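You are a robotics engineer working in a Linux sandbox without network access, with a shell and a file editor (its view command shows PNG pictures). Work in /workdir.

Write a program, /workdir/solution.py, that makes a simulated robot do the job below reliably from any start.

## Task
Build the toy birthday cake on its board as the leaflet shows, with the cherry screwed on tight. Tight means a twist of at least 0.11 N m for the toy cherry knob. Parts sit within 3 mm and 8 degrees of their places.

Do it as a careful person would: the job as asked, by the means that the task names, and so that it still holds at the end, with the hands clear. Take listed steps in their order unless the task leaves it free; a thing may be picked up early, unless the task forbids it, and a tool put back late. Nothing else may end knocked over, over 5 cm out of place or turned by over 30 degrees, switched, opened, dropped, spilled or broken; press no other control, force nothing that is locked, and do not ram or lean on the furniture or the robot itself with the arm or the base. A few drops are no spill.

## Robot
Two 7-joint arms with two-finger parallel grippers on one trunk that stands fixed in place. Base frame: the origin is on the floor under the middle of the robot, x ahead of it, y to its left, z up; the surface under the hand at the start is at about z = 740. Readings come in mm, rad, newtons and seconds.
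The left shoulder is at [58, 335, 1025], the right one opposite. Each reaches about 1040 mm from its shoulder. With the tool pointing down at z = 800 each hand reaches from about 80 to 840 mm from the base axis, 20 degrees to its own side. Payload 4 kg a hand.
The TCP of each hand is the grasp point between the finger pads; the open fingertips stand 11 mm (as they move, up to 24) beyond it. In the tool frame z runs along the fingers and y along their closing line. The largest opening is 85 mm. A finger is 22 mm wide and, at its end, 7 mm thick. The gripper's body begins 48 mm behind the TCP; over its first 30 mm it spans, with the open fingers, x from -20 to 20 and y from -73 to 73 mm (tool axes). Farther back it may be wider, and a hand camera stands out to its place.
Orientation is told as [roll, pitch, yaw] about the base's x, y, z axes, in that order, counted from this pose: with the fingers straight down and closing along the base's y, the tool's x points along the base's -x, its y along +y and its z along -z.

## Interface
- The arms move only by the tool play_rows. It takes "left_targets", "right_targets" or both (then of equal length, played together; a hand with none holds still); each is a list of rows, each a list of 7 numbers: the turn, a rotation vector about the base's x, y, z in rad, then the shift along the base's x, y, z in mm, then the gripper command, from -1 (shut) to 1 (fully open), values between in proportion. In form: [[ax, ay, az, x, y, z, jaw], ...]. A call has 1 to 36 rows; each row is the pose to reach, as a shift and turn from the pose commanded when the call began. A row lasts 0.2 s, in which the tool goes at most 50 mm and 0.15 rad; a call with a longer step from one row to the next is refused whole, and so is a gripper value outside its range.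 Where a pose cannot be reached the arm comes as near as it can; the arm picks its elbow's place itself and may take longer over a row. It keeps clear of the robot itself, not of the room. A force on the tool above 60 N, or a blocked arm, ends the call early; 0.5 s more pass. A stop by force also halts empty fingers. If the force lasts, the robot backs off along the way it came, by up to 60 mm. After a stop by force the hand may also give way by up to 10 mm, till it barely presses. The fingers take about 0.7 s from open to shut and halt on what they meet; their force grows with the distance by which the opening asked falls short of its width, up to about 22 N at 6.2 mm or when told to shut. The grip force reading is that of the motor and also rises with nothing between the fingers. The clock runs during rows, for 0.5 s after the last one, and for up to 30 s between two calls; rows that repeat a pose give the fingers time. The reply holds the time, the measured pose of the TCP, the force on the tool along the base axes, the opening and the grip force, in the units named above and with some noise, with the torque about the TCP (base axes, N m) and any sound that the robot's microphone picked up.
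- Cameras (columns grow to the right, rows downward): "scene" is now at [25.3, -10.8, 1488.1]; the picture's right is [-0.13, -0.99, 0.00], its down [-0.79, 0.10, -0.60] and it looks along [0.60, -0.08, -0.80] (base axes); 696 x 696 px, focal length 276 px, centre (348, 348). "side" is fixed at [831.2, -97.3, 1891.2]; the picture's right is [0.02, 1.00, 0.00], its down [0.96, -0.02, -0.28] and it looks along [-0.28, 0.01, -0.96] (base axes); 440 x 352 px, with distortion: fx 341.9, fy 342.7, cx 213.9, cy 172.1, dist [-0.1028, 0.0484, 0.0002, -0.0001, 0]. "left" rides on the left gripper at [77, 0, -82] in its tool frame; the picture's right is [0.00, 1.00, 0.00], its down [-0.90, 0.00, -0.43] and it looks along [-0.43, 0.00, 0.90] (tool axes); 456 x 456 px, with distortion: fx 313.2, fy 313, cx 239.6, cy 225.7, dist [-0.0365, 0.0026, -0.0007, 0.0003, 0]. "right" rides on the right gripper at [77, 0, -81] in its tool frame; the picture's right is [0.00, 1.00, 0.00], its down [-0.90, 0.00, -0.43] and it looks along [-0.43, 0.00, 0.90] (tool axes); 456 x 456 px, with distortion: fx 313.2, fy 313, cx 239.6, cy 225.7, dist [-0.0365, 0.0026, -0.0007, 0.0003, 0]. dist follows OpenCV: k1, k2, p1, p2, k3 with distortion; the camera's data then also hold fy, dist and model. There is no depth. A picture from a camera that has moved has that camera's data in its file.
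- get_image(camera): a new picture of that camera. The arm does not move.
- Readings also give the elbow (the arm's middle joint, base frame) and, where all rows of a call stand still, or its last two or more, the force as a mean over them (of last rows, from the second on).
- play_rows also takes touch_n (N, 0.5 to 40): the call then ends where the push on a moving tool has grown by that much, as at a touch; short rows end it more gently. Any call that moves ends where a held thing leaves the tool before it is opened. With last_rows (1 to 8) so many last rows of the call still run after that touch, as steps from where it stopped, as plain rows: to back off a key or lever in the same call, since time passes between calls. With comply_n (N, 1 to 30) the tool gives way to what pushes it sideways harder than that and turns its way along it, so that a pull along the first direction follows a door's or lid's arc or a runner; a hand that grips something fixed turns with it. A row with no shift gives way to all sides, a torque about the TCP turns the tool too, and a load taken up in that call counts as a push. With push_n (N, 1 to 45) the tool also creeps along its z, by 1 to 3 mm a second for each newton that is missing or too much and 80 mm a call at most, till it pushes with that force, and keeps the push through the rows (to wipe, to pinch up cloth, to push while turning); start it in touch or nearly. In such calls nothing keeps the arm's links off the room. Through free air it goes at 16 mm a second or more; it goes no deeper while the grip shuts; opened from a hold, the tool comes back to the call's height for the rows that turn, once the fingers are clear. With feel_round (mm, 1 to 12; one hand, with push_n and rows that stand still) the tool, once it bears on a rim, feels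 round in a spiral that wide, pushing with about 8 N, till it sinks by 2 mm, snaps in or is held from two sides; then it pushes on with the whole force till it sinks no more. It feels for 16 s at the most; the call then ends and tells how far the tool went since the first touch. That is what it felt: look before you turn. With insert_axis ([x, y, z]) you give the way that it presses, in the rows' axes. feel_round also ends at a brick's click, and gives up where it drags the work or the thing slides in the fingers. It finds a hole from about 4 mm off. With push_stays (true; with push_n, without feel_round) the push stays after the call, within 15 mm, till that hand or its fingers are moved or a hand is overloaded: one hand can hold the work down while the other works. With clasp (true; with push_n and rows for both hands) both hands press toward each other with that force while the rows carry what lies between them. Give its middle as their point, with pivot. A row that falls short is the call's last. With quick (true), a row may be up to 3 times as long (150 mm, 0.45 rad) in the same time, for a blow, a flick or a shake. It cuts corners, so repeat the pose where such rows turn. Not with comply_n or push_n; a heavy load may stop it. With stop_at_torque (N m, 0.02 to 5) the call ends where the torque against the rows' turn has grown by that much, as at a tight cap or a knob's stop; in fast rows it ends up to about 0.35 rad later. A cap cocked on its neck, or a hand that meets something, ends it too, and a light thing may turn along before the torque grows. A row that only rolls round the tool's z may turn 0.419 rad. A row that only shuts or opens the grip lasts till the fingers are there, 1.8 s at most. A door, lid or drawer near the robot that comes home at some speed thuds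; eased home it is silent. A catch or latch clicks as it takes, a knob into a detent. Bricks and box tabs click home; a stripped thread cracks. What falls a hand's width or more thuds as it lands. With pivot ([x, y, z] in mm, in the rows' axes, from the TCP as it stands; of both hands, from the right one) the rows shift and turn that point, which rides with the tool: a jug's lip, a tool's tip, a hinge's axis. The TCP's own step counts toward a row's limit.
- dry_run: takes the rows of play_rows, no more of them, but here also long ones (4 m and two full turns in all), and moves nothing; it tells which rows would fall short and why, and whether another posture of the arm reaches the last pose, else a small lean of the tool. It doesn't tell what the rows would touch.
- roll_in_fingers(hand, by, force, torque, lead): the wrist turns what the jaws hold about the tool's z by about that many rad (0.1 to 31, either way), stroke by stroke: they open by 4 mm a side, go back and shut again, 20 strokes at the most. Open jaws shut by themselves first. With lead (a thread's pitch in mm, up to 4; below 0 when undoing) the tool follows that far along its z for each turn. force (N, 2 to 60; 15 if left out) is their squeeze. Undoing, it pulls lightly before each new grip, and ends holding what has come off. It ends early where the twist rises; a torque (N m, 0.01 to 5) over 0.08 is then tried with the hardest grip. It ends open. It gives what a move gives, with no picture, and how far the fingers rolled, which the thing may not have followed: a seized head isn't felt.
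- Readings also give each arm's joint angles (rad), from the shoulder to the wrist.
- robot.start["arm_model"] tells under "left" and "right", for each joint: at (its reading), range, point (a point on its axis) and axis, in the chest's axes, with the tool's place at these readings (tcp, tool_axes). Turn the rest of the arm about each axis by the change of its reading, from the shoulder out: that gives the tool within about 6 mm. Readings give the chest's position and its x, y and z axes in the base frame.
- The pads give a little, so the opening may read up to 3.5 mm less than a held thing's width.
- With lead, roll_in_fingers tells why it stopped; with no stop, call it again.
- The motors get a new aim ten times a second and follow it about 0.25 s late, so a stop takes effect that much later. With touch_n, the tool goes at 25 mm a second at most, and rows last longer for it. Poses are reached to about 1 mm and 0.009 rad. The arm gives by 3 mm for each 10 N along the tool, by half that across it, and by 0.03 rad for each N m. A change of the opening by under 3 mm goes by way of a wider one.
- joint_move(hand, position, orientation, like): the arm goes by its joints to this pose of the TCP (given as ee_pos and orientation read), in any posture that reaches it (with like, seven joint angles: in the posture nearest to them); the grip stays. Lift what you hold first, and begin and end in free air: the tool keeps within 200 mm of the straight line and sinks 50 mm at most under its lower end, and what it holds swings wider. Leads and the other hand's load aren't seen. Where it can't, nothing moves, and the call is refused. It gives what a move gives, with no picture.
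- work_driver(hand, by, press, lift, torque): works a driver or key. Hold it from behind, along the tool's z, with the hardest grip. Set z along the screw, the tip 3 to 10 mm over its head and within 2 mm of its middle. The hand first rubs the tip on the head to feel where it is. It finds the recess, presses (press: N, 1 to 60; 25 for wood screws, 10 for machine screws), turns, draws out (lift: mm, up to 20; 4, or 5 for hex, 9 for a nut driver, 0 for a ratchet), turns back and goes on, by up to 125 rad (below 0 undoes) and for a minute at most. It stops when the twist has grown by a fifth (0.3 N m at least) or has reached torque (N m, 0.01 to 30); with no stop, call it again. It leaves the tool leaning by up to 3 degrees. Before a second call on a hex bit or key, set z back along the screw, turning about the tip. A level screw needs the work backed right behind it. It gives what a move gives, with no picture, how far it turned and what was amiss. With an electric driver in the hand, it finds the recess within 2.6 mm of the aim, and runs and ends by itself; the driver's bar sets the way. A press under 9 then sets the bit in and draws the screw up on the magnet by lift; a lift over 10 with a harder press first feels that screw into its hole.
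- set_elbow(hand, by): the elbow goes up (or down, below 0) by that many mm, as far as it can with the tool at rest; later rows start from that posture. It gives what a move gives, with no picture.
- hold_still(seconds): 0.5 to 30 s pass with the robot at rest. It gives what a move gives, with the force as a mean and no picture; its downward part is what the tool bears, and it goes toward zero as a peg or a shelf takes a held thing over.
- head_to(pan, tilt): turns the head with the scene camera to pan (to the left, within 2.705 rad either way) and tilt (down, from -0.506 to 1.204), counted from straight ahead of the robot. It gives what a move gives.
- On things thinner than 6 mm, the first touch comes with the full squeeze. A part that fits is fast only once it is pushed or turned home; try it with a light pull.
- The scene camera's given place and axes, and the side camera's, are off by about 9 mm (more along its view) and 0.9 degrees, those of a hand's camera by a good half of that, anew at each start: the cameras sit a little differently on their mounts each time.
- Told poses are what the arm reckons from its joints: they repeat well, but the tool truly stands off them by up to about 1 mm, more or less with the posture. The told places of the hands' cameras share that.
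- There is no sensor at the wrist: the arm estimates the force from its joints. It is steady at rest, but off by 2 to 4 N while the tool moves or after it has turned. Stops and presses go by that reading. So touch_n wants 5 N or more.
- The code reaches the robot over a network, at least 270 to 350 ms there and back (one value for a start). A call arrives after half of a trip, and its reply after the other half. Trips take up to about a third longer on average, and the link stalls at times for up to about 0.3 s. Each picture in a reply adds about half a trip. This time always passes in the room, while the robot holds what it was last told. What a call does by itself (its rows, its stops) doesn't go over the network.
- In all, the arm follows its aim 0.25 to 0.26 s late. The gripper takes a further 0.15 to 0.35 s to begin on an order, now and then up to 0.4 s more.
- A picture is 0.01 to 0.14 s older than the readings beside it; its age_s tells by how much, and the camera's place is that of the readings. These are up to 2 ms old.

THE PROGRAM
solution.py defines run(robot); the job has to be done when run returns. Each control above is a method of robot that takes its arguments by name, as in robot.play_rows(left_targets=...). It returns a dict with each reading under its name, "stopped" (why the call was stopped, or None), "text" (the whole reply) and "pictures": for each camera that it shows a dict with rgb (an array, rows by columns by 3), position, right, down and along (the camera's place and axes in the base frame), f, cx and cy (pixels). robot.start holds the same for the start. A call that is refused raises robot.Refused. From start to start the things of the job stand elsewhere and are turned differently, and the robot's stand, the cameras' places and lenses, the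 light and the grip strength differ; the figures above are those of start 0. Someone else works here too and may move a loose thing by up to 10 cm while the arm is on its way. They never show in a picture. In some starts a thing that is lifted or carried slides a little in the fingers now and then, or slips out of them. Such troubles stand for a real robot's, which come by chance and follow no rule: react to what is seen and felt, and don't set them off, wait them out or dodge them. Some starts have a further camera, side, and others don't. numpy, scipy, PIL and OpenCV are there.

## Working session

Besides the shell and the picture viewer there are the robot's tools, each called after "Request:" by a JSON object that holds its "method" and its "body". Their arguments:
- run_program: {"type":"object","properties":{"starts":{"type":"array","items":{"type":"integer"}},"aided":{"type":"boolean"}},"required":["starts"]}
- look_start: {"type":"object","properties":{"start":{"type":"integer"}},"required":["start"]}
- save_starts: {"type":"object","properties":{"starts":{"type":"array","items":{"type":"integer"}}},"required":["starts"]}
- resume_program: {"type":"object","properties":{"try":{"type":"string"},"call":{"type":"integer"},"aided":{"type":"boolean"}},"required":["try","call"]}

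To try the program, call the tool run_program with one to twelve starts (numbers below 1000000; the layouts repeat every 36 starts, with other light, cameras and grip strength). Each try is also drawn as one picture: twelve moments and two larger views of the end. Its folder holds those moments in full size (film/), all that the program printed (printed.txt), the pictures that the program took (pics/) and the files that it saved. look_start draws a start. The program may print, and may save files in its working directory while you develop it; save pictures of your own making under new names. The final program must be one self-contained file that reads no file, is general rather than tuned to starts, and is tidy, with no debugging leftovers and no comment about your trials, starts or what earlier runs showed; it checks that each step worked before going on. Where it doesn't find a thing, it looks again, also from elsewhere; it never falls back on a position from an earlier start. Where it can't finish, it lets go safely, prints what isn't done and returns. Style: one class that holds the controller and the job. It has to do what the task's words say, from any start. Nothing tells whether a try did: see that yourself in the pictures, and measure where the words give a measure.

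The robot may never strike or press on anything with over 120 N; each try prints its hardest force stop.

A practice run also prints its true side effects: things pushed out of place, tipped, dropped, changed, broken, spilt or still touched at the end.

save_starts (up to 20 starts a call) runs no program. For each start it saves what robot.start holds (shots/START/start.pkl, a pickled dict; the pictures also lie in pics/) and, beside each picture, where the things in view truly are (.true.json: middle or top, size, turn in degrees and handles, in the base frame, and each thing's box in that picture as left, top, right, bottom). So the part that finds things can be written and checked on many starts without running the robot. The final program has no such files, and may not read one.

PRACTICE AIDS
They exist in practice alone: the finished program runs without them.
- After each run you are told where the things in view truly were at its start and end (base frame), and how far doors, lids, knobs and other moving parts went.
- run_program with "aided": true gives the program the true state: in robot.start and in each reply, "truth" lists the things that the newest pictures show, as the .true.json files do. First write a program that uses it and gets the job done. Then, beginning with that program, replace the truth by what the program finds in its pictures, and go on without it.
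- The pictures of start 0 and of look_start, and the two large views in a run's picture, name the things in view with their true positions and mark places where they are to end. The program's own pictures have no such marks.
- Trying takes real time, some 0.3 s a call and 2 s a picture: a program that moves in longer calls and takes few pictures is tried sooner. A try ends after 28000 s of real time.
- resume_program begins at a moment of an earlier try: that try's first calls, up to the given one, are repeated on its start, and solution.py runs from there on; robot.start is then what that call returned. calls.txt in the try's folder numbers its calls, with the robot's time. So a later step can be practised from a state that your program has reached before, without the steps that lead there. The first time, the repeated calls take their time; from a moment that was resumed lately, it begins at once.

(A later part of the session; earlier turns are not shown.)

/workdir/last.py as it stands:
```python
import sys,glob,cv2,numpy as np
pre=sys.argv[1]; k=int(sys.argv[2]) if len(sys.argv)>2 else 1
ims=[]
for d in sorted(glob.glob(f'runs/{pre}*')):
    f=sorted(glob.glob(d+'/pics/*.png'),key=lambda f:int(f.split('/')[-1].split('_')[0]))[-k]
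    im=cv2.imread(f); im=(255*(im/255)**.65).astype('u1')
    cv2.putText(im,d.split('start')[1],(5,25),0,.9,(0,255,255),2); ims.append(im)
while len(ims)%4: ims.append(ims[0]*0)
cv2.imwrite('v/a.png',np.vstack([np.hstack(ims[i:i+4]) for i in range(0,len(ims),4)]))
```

View /workdir/v/a.png

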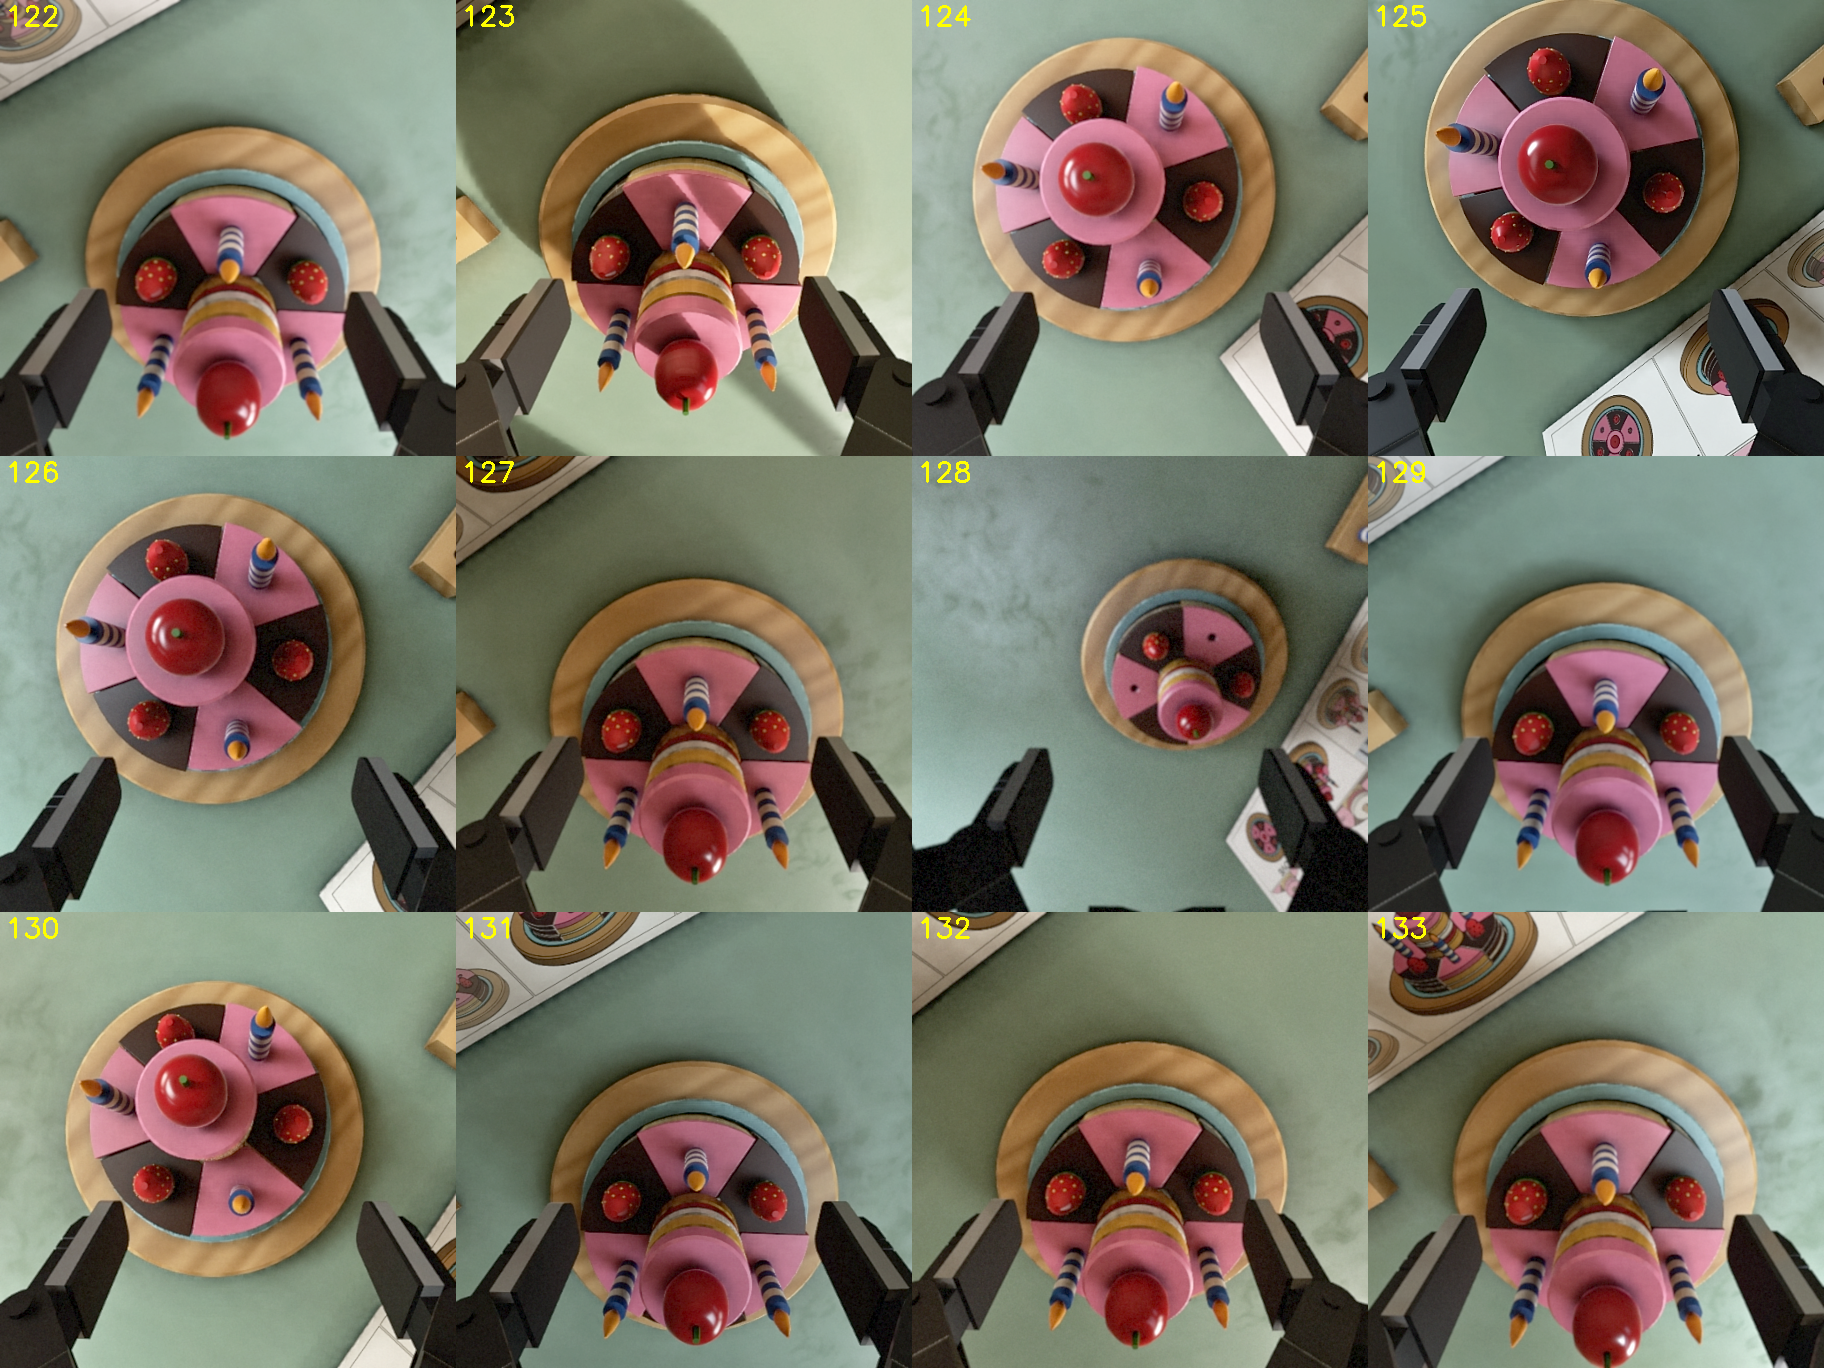

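```bash
cd /workdir && OMP_NUM_THREADS=1 python3 last.py 033_ 4
```

```text
(no output)
```

View /workdir/v/a.png

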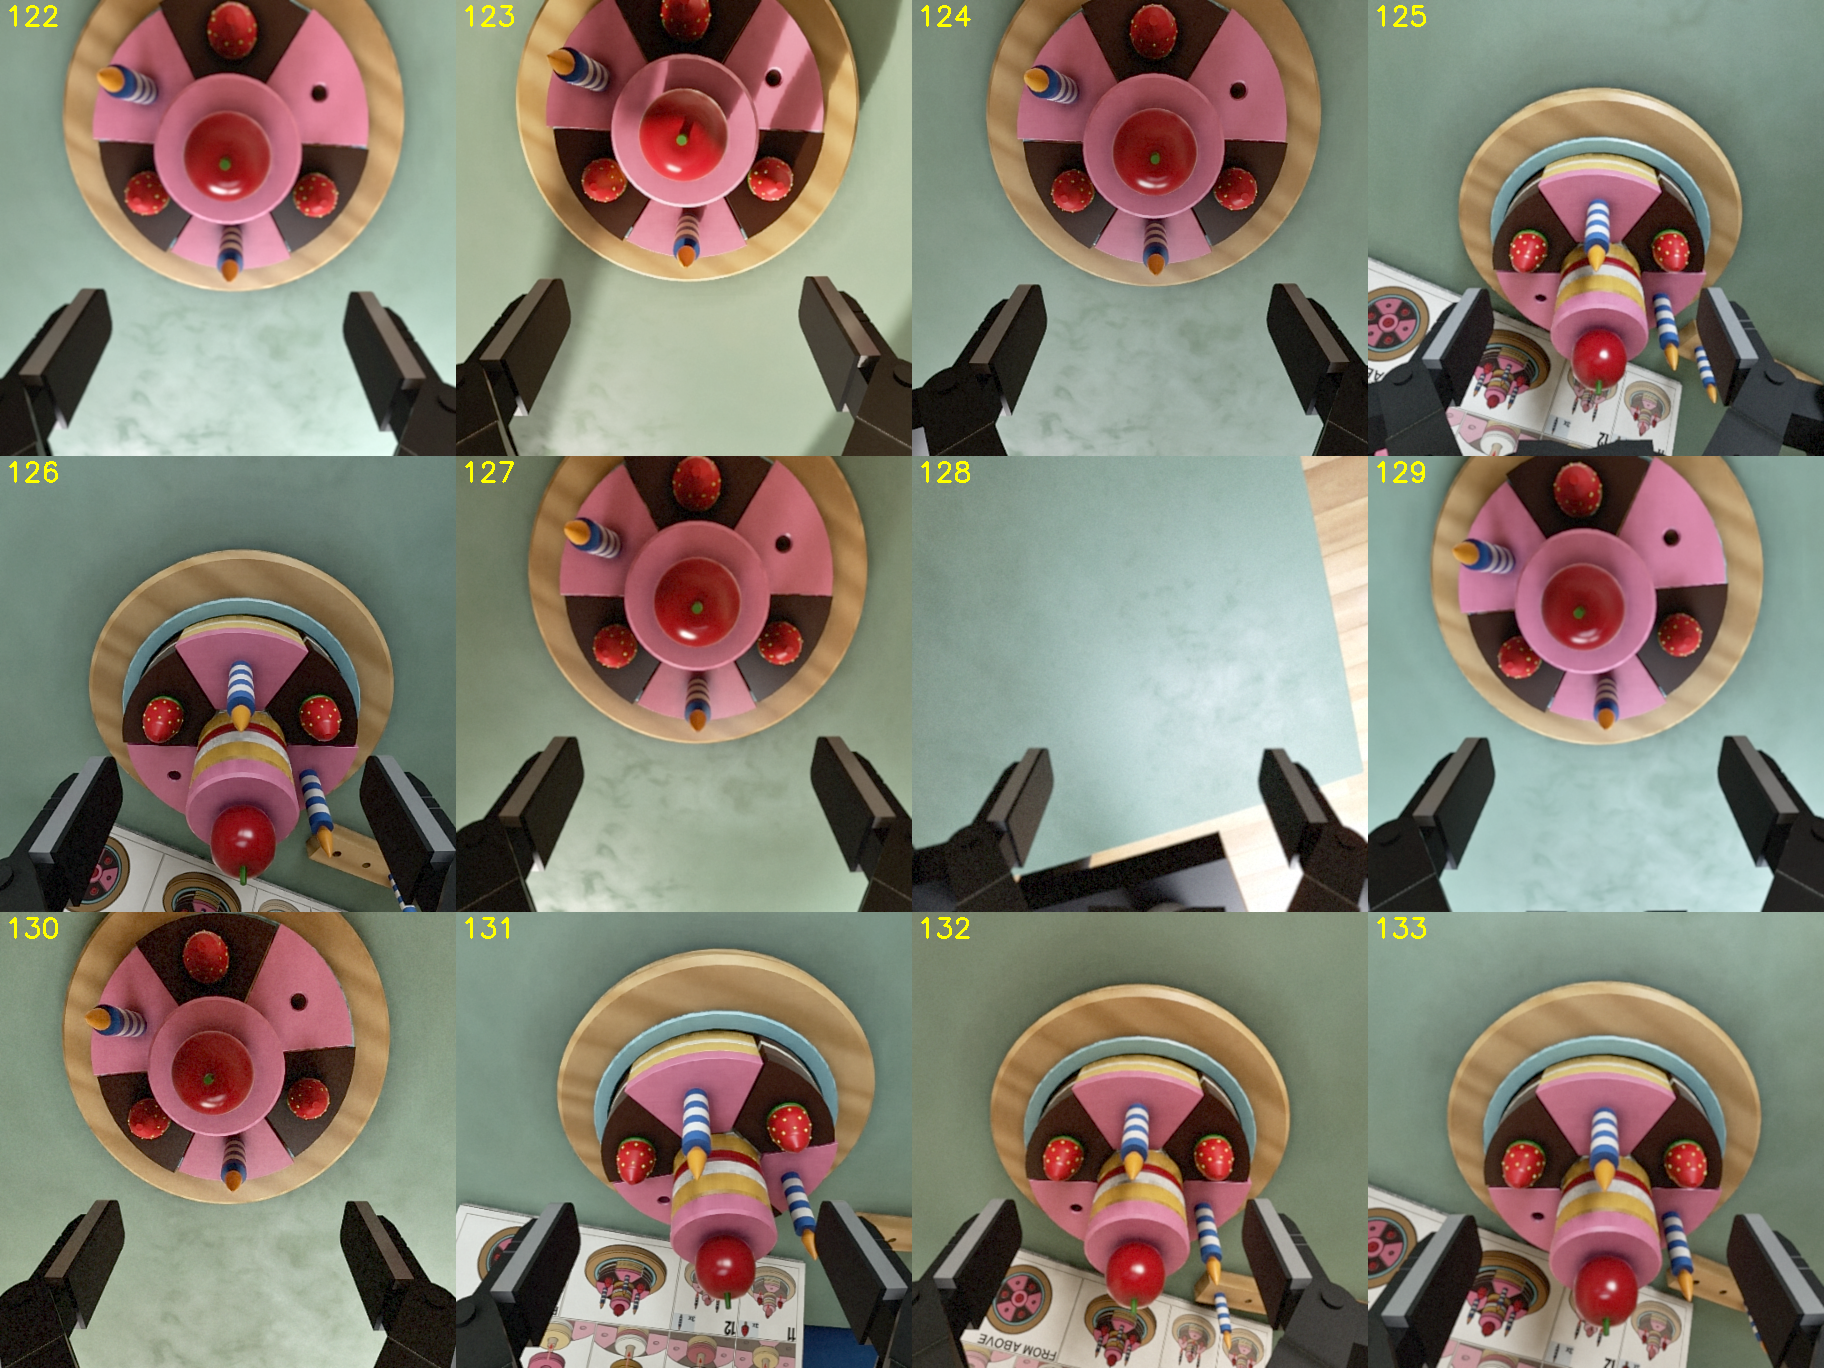

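```bash
cd /workdir && sed -n 1,520p solution.py
```

```text
"""Builds the toy birthday cake on its board, in the leaflet's order.

Lengths are in mm and angles in rad. A pose is a 4 x 4 matrix in the base frame. A part's own
frame has its origin at the foot of its axis (of its hole, for a slice) and its z upward.
"""
from contextlib import suppress
from itertools import product
from operator import attrgetter, itemgetter
from types import SimpleNamespace as Record

import cv2
import numpy as np
from numpy.linalg import inv, norm
from scipy import ndimage
from scipy.optimize import linear_sum_assignment
from scipy.spatial import cKDTree
from scipy.spatial.transform import Rotation
from scipy.special import expit

DEG = np.pi / 180
UP = np.array([0.0, 0.0, 1.0])
first, support_of = itemgetter(0), attrgetter("support")


# ---------------------------------------------------------------- poses

def unit(v):
    return v / np.maximum(norm(v, axis=-1, keepdims=True), 1e-12)


def wrap(angle, period=2 * np.pi):
    return (angle + period / 2) % period - period / 2


def pose(shift=(0, 0, 0), turn=(0, 0, 0)):
    T = np.eye(4)
    T[:3, :3] = cv2.Rodrigues(np.array(turn, float))[0]
    T[:3, 3] = shift
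    return T


def spin(yaw, shift=(0, 0, 0)):
    return pose(shift, (0, 0, yaw))


def nudged(T, shift=(0, 0, 0), turn=(0, 0, 0), about=None):
    """T turned about a point (its origin if none is given) and shifted, in base axes."""
    about = T[:3, 3] if about is None else about
    return pose(about + shift, turn) @ pose(-about) @ T


def raised(T, height):
    return nudged(T, height * UP)


def apply(T, points):
    return np.asarray(points) @ T[:3, :3].T + T[:3, 3]


def turn_between(A, B):
    return Rotation.from_matrix(B[:3, :3] @ A[:3, :3].T).as_rotvec()


def yaw_of(T):
    return np.arctan2(T[1, 0] - T[0, 1], T[0, 0] + T[1, 1])


def lean_of(T):
    return np.arccos(np.clip(T[2, 2], -1, 1))


def apart(A, B):
    """The level distance between two poses."""
    return norm(A[:2, 3] - B[:2, 3])


# ---------------------------------------------------------------- shapes

def circle(radius, z, count=32, at=(0, 0)):
    a = np.arange(count) * 2 * np.pi / count
    return np.c_[at[0] + radius * np.cos(a), at[1] + radius * np.sin(a), np.full(count, z)]


def solid(rings, creases=()):
    """A convex body through a stack of rings, with points along its edges.

    The rings named in creases show as edges even inside the silhouette.
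    """
    def flat(*arrays):
        return np.concatenate([a.reshape(-1, 3) for a in arrays])

    corners = np.array(rings, float)
    following = np.roll(corners, -1, 1)
    sides = unit(np.cross(following[1:] - corners[:-1], corners[1:] - following[:-1]))
    lid = np.broadcast_to(unit(np.cross(corners[0], following[0]).sum(0)), corners[:1].shape)
    faces = np.concatenate([-lid if len(sides) else lid, sides, lid])
    crease = np.zeros(corners.shape[:2], bool)
    crease[list(creases)] = True
    starts = flat(corners, corners[:-1])
    along = flat(following, corners[1:]) - starts
    counts = np.maximum(1, np.round(norm(along, axis=1) / 2)).astype(int)
    edge = np.repeat(np.arange(len(starts)), counts)
    share = (np.arange(len(edge)) - (np.cumsum(counts) - counts)[edge] + 0.5) / counts[edge]
    normals = flat(sides, -UP, UP)
    return Record(
        corners=flat(corners), points=starts[edge] + share[:, None] * along[edge],
        steps=(along / counts[:, None])[edge], normals=normals, opaque=len(sides) > 0,
        offsets=(normals * flat(corners[:-1], corners[0, 0], corners[-1, 0])).sum(1),
        faces=np.stack([flat(faces[:-1], sides), flat(faces[1:], np.roll(sides, 1, 1))])[:, edge],
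        crease=np.r_[crease.ravel(), np.zeros(sides.size // 3, bool)][edge])


def lathe(profile, creases=(), count=32, at=(0, 0)):
    return solid([circle(radius, z, count, at) for radius, z in profile], creases)


def rim(radius, z, count=24):
    """A circle on an upper face, such as the mouth of a hole."""
    return lathe([(radius, z)], [0], count)


PEG_CIRCLE = 53.0
BOARD_TOP = 30.0
BOARD_RADIUS = 115.0
TIER, STRIPE = 36.0, 14.3
PEG, PIN = 12.0, 14.0
STUD_TOP = 106.0
THREAD, PITCH = 6.8, 1.2
TIGHT = 0.11
RACK_FLOOR, RACK_TOP = 6.0, 22.0
SLOTS = [spin(k * 60 * DEG) @ pose((PEG_CIRCLE, 0, BOARD_TOP)) for k in range(6)]


def slice_shape(T):
    arc = np.linspace(-29.4, 29.4, 13) * DEG
    plan = np.r_[[[26.6, 14.4], [26.6, -14.4]], 76.3 * np.c_[np.cos(arc), np.sin(arc)]]
    rings = [apply(T, np.c_[plan - [PEG_CIRCLE, 0], np.full(len(plan), z)]) for z in (0, TIER)]
    mouths = circle(5, TIER, 24), circle(5, 0, 24)[::-1]
    return [solid(rings, [0, 1])] + [solid([apply(T, mouth)], [0]) for mouth in mouths]


def disc_shape(height):
    return [lathe([(27, 0), (28, 1), (28, height - 1.5), (26.5, height)], count=60), rim(8, height)]


CORE = [solid([apply(spin(30 * DEG), circle(28.9, z, 6)) for z in (0, TIER)], [1]),
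        lathe([(7, TIER), (7, 92), (5, 94)], count=24),
        lathe([(4, 94), (4, 104.7), (2.7, STUD_TOP)], count=20)]
CHERRY = [lathe([(10, 0), (13.1, 5), (14.9, 12), (13.6, 19), (9.9, 24), (6, 25)], count=40),
          lathe([(1.3, 25), (1.3, 32)], count=8)]
BERRY = [lathe([(9.3, PIN), (11, 15.2), (11.1, 21), (10.8, 25.5), (9.9, 29.2), (7.4, 36.2), (1.9, 41.9)]),
         lathe([(2.4, 0.8), (3.9, 2.2), (3.9, PIN)], count=16)]
CANDLE = [lathe([(6.5, PIN), (6.5, 56)], count=24),
          lathe([(2, 56), (4.5, 61.6), (0.5, 74.5)], count=16)]
PLATE = [lathe([(BOARD_RADIUS, 14.3), (BOARD_RADIUS, 26.5), (111, 30.3)], [2], 120),
         rim(77.55, 33, 120), rim(87.25, 33.4, 120)]
PEGS = [lathe([(3.9, BOARD_TOP), (3.9, 40.3), (2.4, 41.8)], count=16, at=slot[:2, 3])
        for slot in SLOTS]


def new_kind(shape, colour, grips, step, entry, rests=(), most_tilt=61):
    """What is known of a sort of part.

    step: the turn after which it is alike again (0 if round); entry: how far it slides home;
    rests: the poses in which it can lie on the table, besides upright.
    """
    corners = np.concatenate([s.corners for s in shape])
    rests = [np.eye(4)] + [raised(T, -apply(T, corners)[:, 2].min()) for T in rests]
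    return Record(shape=shape, colour=colour, grips=grips, step=step * DEG, entry=entry, rests=rests,
                  most_tilt=most_tilt * DEG, cloud=cloud_of(shape), height=corners[:, 2].max(),
                  radius=norm(corners[:, :2], axis=1).max(),
                  middle=np.array([0, 0, np.mean(shape[0].corners[[0, -1], 2])]))


def pinch(width, height, cost=0.0, line=None, places=True):
    """A way to hold a part.

    line: for flat sides, a pose in the part whose x is the closing line; height: of the fingertips,
    over that pose or the part's foot; places: whether the part can be set into the cake so.
    """
    return Record(width=width, height=height, cost=cost, places=places, flat=line is not None,
                  frame=np.eye(4) if line is None else line)


def endwise(width, middle, lean):
    """A way to lift a part by its two ends where it lies at this lean."""
    return pinch(width, -8, 5, pose(middle * UP) @ fallen(-lean), False)


def fallen(degrees):
    return pose(turn=(0, degrees * DEG, 0))


def cloud_of(shape, spacing=5.0):
    """Points spread over a shape, for telling how near the hand comes to it."""
    points = np.concatenate([s.corners for s in shape] + [s.points for s in shape] + [np.zeros((1, 3))])
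    return points[np.unique(np.round(points / spacing), axis=0, return_index=True)[1]]


BOARD_CLOUD = cloud_of(PLATE + PEGS + [rim(100, BOARD_TOP), rim(BOARD_RADIUS, 5)])
SLICE = slice_shape(np.eye(4))
TURNED_OVER = pose(TIER * UP, (np.pi, 0, 0))
SLICE_GRIPS = [pinch(50, 14, 0, pose((-1.55, 0, 0))), pinch(50, 21, 0.5, pose((-1.55, 0, 0))),
               pinch(65, 12, 1.5, spin(120 * DEG, (-2.8, -9.35, 0)), False),
               pinch(65, 12, 1.5, spin(60 * DEG, (-2.8, 9.35, 0)), False),
               pinch(TIER, -12, 1, pose((0, 0, TIER / 2), (0, np.pi / 2, 0)), False)]
SLICE_RESTS = [pose(turn=(-side * 90 * DEG, 0, 0)) @ spin(-side * 30 * DEG) for side in (1, -1)]
SLICE_RESTS += [fallen(90), fallen(-90), fallen(180)]
# Let go at this lean, the cherry rocks upright by itself.
TIPPED = pose(3.5 * UP, (0, 20 * DEG, 0))
KINDS = {
    "chocolate slice": new_kind(SLICE, "brown", SLICE_GRIPS, 360, PEG, SLICE_RESTS),
    "pink slice": new_kind(SLICE, "pink", SLICE_GRIPS, 360, TIER, SLICE_RESTS),
    "core": new_kind(CORE, "white", [pinch(14, 62)], 60, TIER, [fallen(90)]),
    "sponge disc": new_kind(disc_shape(14), "yellow", [pinch(56, 3), pinch(56, 6, 0.5)], 0, 70),
    "jam disc": new_kind(disc_shape(9), "red", [pinch(56, 1.5)], 0, 56),
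    "cream disc": new_kind(disc_shape(9), "white", [pinch(56, 1.5)], 0, 47),
    "icing disc": new_kind(disc_shape(12), "pink", [pinch(56, 2)], 0, 24),
    "cherry": new_kind(CHERRY, "red", [pinch(30, 3), endwise(30, 13, 110)], 0, 8, [fallen(110)], 1),
    "berry": new_kind(BERRY, "red", [pinch(22, 16), endwise(42, 21, 100)], 0, PIN, [fallen(100)]),
    "candle": new_kind(CANDLE, "blue", [pinch(13, 32), pinch(13, 42, 0.5), endwise(74, 37, 90)], 0, PIN,
                       [fallen(90)]),
}


# ---------------------------------------------------------------- the arms and hands

SIDE = {"left": 1, "right": -1}
DOWNWARD = np.diag([-1.0, 1.0, -1.0, 1.0])
UPPER_ARM, FOREARM, WRIST_TO_TCP = 420.8, 314.3, 309.5
REACH = 727.0
WORK_X, WORK_Y = (240, 1000), 700
FULL_GAP = 85.2
ROUND_PART, LET_GO, SQUEEZE = 14.0, 9.0, 13.0
# Offsets across and along the closing line at which a part that snags is tried in turn.
FEELING = [(0, 0), (1.3, 0), (-1.3, 0), (0, 1.3), (0, -1.3), (2.8, 0), (-2.8, 0), (4.4, 0), (-4.4, 0)]
MOUNT = pose((77, 0, -81.8), (0, -0.4447, 0)) @ spin(90 * DEG)


def tool_pose(position, yaw, tilt=0.0):
    """The tool pointing down, then leant about its closing line (above 0: the camera sinks)."""
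    return spin(yaw, position) @ pose(turn=(0, -tilt, 0)) @ DOWNWARD


PARKED = {hand: tool_pose((330, 450 * side, 1050), np.pi) for hand, side in SIDE.items()}
# The views of the left half of the table: x and y looked at, the tool's yaw and tilt, the distance.
SCAN = [(730, 300, 70, 5, 400), (480, 100, 130, -15, 400), (750, 170, 180, -25, 410),
        (740, 430, 200, -25, 410), (480, 380, 200, -10, 410)]


def viewpoint(target, distance, yaw, tilt):
    """The tool pose at which its camera looks at the target from that far."""
    T = tool_pose((0, 0, 0), yaw, tilt)
    return nudged(T, target - apply(T @ MOUNT, (0, 0, distance)))


def wrist_of(hand, T):
    """From the shoulder to the wrist."""
    return T[:3, 3] - WRIST_TO_TCP * T[:3, 2] - (60, 330 * SIDE[hand], 1025)


def bearing(hand, point):
    return np.arctan2(point[1] - 330 * SIDE[hand], point[0] - 60)


def posture(hand, T):
    """The joint angles, nearly, that give this tool pose with the elbow straight up."""
    wrist = wrist_of(hand, T)
    length, swing = norm(wrist), np.arctan2(wrist[1], wrist[0])
    bend = (length ** 2 - UPPER_ARM ** 2 - FOREARM ** 2) / (2 * UPPER_ARM * FOREARM)
    elbow = np.arccos(np.clip(bend, -1, 1))
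    lift = np.arccos(wrist[2] / length) - np.arctan2(FOREARM * np.sin(elbow),
                                                     UPPER_ARM + FOREARM * np.cos(elbow))
    M = pose(turn=(0, -lift - elbow, 0)) @ spin(-swing) @ T
    side = SIDE[hand]
    return np.array([-side * swing, lift, 0, elbow, side * np.arctan2(M[1, 2], M[0, 2]),
                     lean_of(M), side * np.arctan2(-M[2, 1], M[2, 0])])


def strain(hand, T):
    """0 for an easy pose, rising toward the arm's limits, and infinite beyond them."""
    q = posture(hand, T)
    used = np.array([(norm(wrist_of(hand, T)) - REACH) / 40, (q[3] - 2.4) / 0.2,
                     (abs(q[4]) - 1.5) / 0.5, (0.25 - q[5]) / 0.25, (q[5] - 1.95) / 0.2,
                     (abs(q[6]) - 2.9) / 0.3]) + 1
    return np.inf if used.max() > 1 else float((np.maximum(used, 0) ** 2).sum())


def within_reach(hand, T):
    """T, drawn level toward the shoulder as far as the arm's length asks."""
    wrist = wrist_of(hand, T)
    excess = norm(wrist[:2]) - np.sqrt(max(REACH ** 2 - wrist[2] ** 2, 0)) + 0.01
    return nudged(T, -max(excess, 0) * unit(wrist * (1, 1, 0)))


def fingertip(gap):
    """How far the fingertips stand beyond the TCP at this opening."""
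    return np.interp(gap, (0, 21, 42, 53, 64, 75, FULL_GAP), (24.4, 24.4, 22.5, 20.7, 18.3, 15.1, 11.35))


def pads(gap):
    """The faces of the finger pads that a hand's camera sees."""
    inner, tip = gap / 2 + 0.2, fingertip(gap)
    profile = [(7.3, tip - 37.45), (11, tip - 37.45), (11, tip - 4.6), (9.65, tip - 1.4), (6.4, tip)]
    rubber = [(x, inner, z) for x, z in profile[1:]] + [(-x, inner, z) for x, z in profile[:0:-1]]
    metal = [[(x, inner + 6.62, z) for x, z in strip] + [(x, inner + 1.35, z) for x, z in strip[::-1]]
             for strip in (profile[:2], profile[1:4])]
    return [solid([np.multiply(face, (1, side, 1))[::side]], [0])
            for face in [rubber] + metal for side in (1, -1)]


def hand_boxes(gap):
    """Boxes round the hand's y > 0 half, from the pad back to the wrist and the cameras."""
    y, tip = gap / 2, fingertip(gap)
    return np.array([
        [(-11, y, tip - 38), (11, y + 7, tip)],
        [(-8, y + 6, tip - 32), (8, y + 16, tip - 5)],
        [(-20, y + 1, tip - 42), (20, y + 24, tip - 29)],
        [(-20, min(y, 25), tip - 62), (20, min(y + 45, 75), tip - 40)],
        [(-20, 0, -100), (20, 75, -48)],
        [(-45, 0, -330), (45, 45, -78)],
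        [(20, 0, -125), (100, 24, -66)],
        [(20, 0, -210), (85, 50, -135)]], float)


def finger_shapes(gap):
    """The corners of what a hand camera sees of its own hand."""
    boxes = hand_boxes(gap)[:5]
    boxes[2:, :, 0] *= np.array([0.7, 0.85, 1])[:, None]
    boxes[4, 1, 2] -= 7
    return [Record(corners=np.array(list(product(*box.T))) * (1, side, 1))
            for box in boxes for side in (1, -1)]


def hand_clearance(T, gap, points):
    """The least distance from the hand to the points; below 0 where one is inside it."""
    local = apply(inv(T), points)
    local[:, 1] = abs(local[:, 1])
    local = local[(local[:, 0] > -70) & (local[:, 0] < 125) & (local[:, 1] < 100) & (local[:, 2] < 50)]
    if not len(local):
        return 25.0
    boxes = hand_boxes(gap)
    beyond = np.maximum(boxes[:, None, 0] - local, local - boxes[:, None, 1])
    return min(25.0, (norm(np.maximum(beyond, 0), axis=2) + np.minimum(beyond.max(2), 0)).min())


def hand_bottom(T, gap):
    """The height of the hand's lowest point behind the fingers."""
    corners = [c for low, high in hand_boxes(gap)[2:] for c in product(*zip(low, high))]
    return apply(T, np.r_[corners, np.multiply(corners, (1, -1, 1))])[:, 2].min()



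# ---------------------------------------------------------------- pictures

def view_of(picture):
    """A picture with its camera and its edges."""
    camera = pose(picture["position"])
    axes = np.array([picture["right"], picture["down"], picture["along"]]).T
    camera[:3, :3] = Rotation.from_matrix(axes).as_matrix()
    rgb = np.asarray(picture["rgb"], np.float32)
    view = Record(
        camera=camera, size=np.array(rgb.shape[1::-1]),
        focal=np.array([picture["f"], picture.get("fy", picture["f"])]),
        centre=np.array([picture["cx"], picture["cy"]]), lens=picture.get("dist", [0] * 5),
        rgb=cv2.GaussianBlur(rgb, (0, 0), 0.8), tone=cv2.GaussianBlur(np.sqrt(rgb + 10), (0, 0), 0.7),
        hand=np.zeros(rgb.shape[:2], bool))
    down, right = np.gradient(view.tone, axis=(0, 1))
    slopes = np.array([norm(np.float32(np.cos(a)) * right + np.float32(np.sin(a)) * down, axis=2)
                       for a in np.arange(8) * np.pi / 8])
    view.faint = 0.08 + 2 * float(np.median(slopes[0]))
    along = np.maximum(slopes - np.roll(slopes, 4, 0), 0) / (slopes + 2 * view.faint)
    view.edges = ndimage.gaussian_filter(255 * along + 0.5, (0, 1, 1)).astype(np.uint8)
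    return view


def mount(view, fix):
    """Sets a hand camera's view right. fix: how that camera truly sits in the tool's frame."""
    view.camera = view.tool @ fix
    view.hand = grown(silhouette(view, finger_shapes(view.gap), view.tool), 3)
    return view


def project(view, points):
    local = (np.asarray(points) - view.camera[:3, 3]) @ view.camera[:3, :3]
    x, y = (local[..., k] / np.maximum(local[..., 2], 1) for k in (0, 1))
    k1, k2, p1, p2, k3 = view.lens
    r = np.minimum(x * x + y * y, 3)
    gain = 1 + r * (k1 + r * (k2 + r * k3)) + 2 * (p1 * y + p2 * x) * (r < 3)
    return np.stack([x * gain + p2 * r, y * gain + p1 * r], -1) * view.focal + view.centre


def at_height(view, pixel, z):
    """Where the ray through a pixel meets a level plane."""
    flat = (np.asarray(pixel) - view.centre) / view.focal
    ray = view.camera[:3, :3] @ np.r_[flat * (1 - view.lens[0] * (flat @ flat)), 1]
    return view.camera[:3, 3] + ray * (z - view.camera[2, 3]) / min(ray[2], -1e-3)


def scale_at(view, point):
    """Pixels to the mm at a point."""
    return view.focal[0] / max((point - view.camera[:3, 3]) @ view.camera[:3, 2], 1)


def in_frame(view, pixels):
    return ((pixels > 2) & (pixels < view.size - 3)).all(-1)


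def read(image, pixels):
    at = np.clip(np.round(pixels), 0, np.array(image.shape[1::-1]) - 1).astype(int)
    return image[at[..., 1], at[..., 0]]


def in_sight(view, pixels):
    return in_frame(view, pixels) & ~read(view.hand, pixels)


def grown(mask, pixels):
    disc = cv2.getStructuringElement(cv2.MORPH_ELLIPSE, (2 * pixels + 1,) * 2)
    return cv2.dilate(mask.astype(np.uint8), disc) > 0


def silhouette(view, shape, T):
    mask = np.zeros(view.hand.shape, np.uint8)
    for body in shape:
        pixels = np.clip(np.round(project(view, apply(T, body.corners))), -9000, 9000)
        cv2.fillConvexPoly(mask, cv2.convexHull(pixels.astype(np.int32)), 1)
    return mask > 0


def covered_by(view, things):
    return np.any([silhouette(view, shape, T) for shape, T in things], 0)


def hidden(body, points, eye):
    """Which points a convex body hides from the eye, all in the body's frame."""
    middle = body.corners.mean(0)
    close = np.flatnonzero(norm(np.cross(unit(points - eye), middle - eye), axis=1)
                           < norm(body.corners - middle, axis=1).max() * body.opaque)
    start = points[close] @ body.normals.T - body.offsets + 0.15
    end = eye @ body.normals.T - body.offsets + 0.15
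    cut = start / np.where(abs(start - end) < 1e-9, 1e-9, start - end)
    enters = np.where(start > 0, np.where(end >= 0, 2, cut), 0).max(1)
    leaves = np.where((end > 0) & (start <= 0), cut, 1).min(1)
    return np.isin(np.arange(len(points)), close[enters < leaves])


def outline(view, shape, T, others=(), held=False):
    """The edges of a shape that show in a view. others: the (shape, pose) pairs that may hide it."""
    eye = apply(inv(T), view.camera[:3, 3])
    points, steps = [], []
    for body in shape:
        facing = (body.faces * (eye - body.points)).sum(2) > 0
        shown = np.flatnonzero((facing[0] != facing[1]) | (body.crease & facing[0]))
        for other in shape:
            if other is not body and other.opaque:
                shown = shown[~hidden(other, body.points[shown], eye)]
        points.append(apply(T, body.points[shown]))
        steps.append(body.steps[shown] @ T[:3, :3].T)
    points, steps = np.concatenate(points), np.concatenate(steps)
    pixels = project(view, points)
    strokes = project(view, points + steps) - pixels
    lengths = norm(strokes, axis=1)
    shown = in_frame(view, pixels) if held else in_sight(view, pixels)
    for other, place in others:
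        back = inv(place)
        for body in other:
            shown[shown] = ~hidden(body, apply(back, points[shown]), apply(back, view.camera[:3, 3]))
    return Record(points=points[shown], pixels=pixels[shown], lengths=lengths[shown],
                  normals=unit(strokes[shown])[:, ::-1] * (1, -1),
                  share=lengths[shown].sum() / max(lengths.sum(), 1e-9))


def lattice(reaches, step):
    axes = [np.arange(-(reach // step), reach // step + 1) * step for reach in reaches]
    return np.stack(np.meshgrid(*axes, indexing="ij"), -1).reshape(-1, len(axes))


def thinned(line, most):
    """Some points of an outline, with the directions of their edges and their shares of its length."""
    some = slice(None, None, 1 + len(line.points) // most)
    normals, lengths = line.normals[some], line.lengths[some]
    ways = np.round(np.arctan2(normals[:, 1], normals[:, 0]) * 8 / np.pi).astype(int) % 8
    return line.points[some], ways, lengths / max(lengths.sum(), 1)


def slide(view, line, shifts):
    """For each shift, how well it lays an outline on the picture's edges."""
    points, ways, shares = thinned(line, 130)
    fits = []
    for some in np.array_split(shifts, 1 + len(shifts) // 500):
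        at = np.clip(project(view, points + some[:, None]) + 0.5, 0, view.size - 1).astype(int)
        fits.append(view.edges[ways, at[..., 1], at[..., 0]] @ shares)
    return np.concatenate(fits)


def slid(view, shape, T, reach, others=()):
    """(how well, pose): a pose shifted level, by up to reach, to where it suits the edges best."""
    shifts = lattice((reach, reach, 0), 2 / scale_at(view, T[:3, 3]))
    fits = slide(view, outline(view, shape, T, others), shifts)
    return fits.max(), nudged(T, shifts[fits.argmax()])


def match(view, line, reach):
    """Adds to an outline how far the nearest edge lies from each point and how plain it is."""
    across = np.arange(-reach - 0.5, reach + 0.6, 0.5)
    spots = (line.pixels[:, None] + line.normals[:, None] * across[:, None]).astype(np.float32)
    beside = (line.normals[:, None, ::-1] * (1, -1)).astype(np.float32)
    tones = sum(cv2.remap(view.tone, spots + k * beside, None, cv2.INTER_CUBIC,
                          borderMode=cv2.BORDER_REPLICATE) for k in (-1, 0, 1)) / 3
    slope = norm(tones[:, 2:] - tones[:, :-2], axis=2)
    before, here, after, across = slope[:, :-2], slope[:, 1:-1], slope[:, 2:], across[2:-2]
    peaks = np.where((here >= before) & (here > after), here, 0)
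    best = np.arange(len(spots)), (np.sqrt(peaks) * np.exp(-2 * (across / reach) ** 2)).argmax(1)
    bend = np.minimum(before[best] - 2 * here[best] + after[best], -1e-6)
    line.misses = across[best[1]] + np.clip((before[best] - after[best]) / bend / 4, -0.25, 0.25)
    line.plain = peaks[best] ** 2 / (peaks[best] ** 2 + view.faint ** 2)
    line.weights = line.plain * np.minimum(line.lengths / 3, 1) / (1 + (4 * line.misses / reach) ** 2)
    moved = project(view, line.points[:, None] + 0.01 * np.eye(3)) - line.pixels[:, None]
    line.pull = (moved * line.normals[:, None]).sum(2) / 0.01
```

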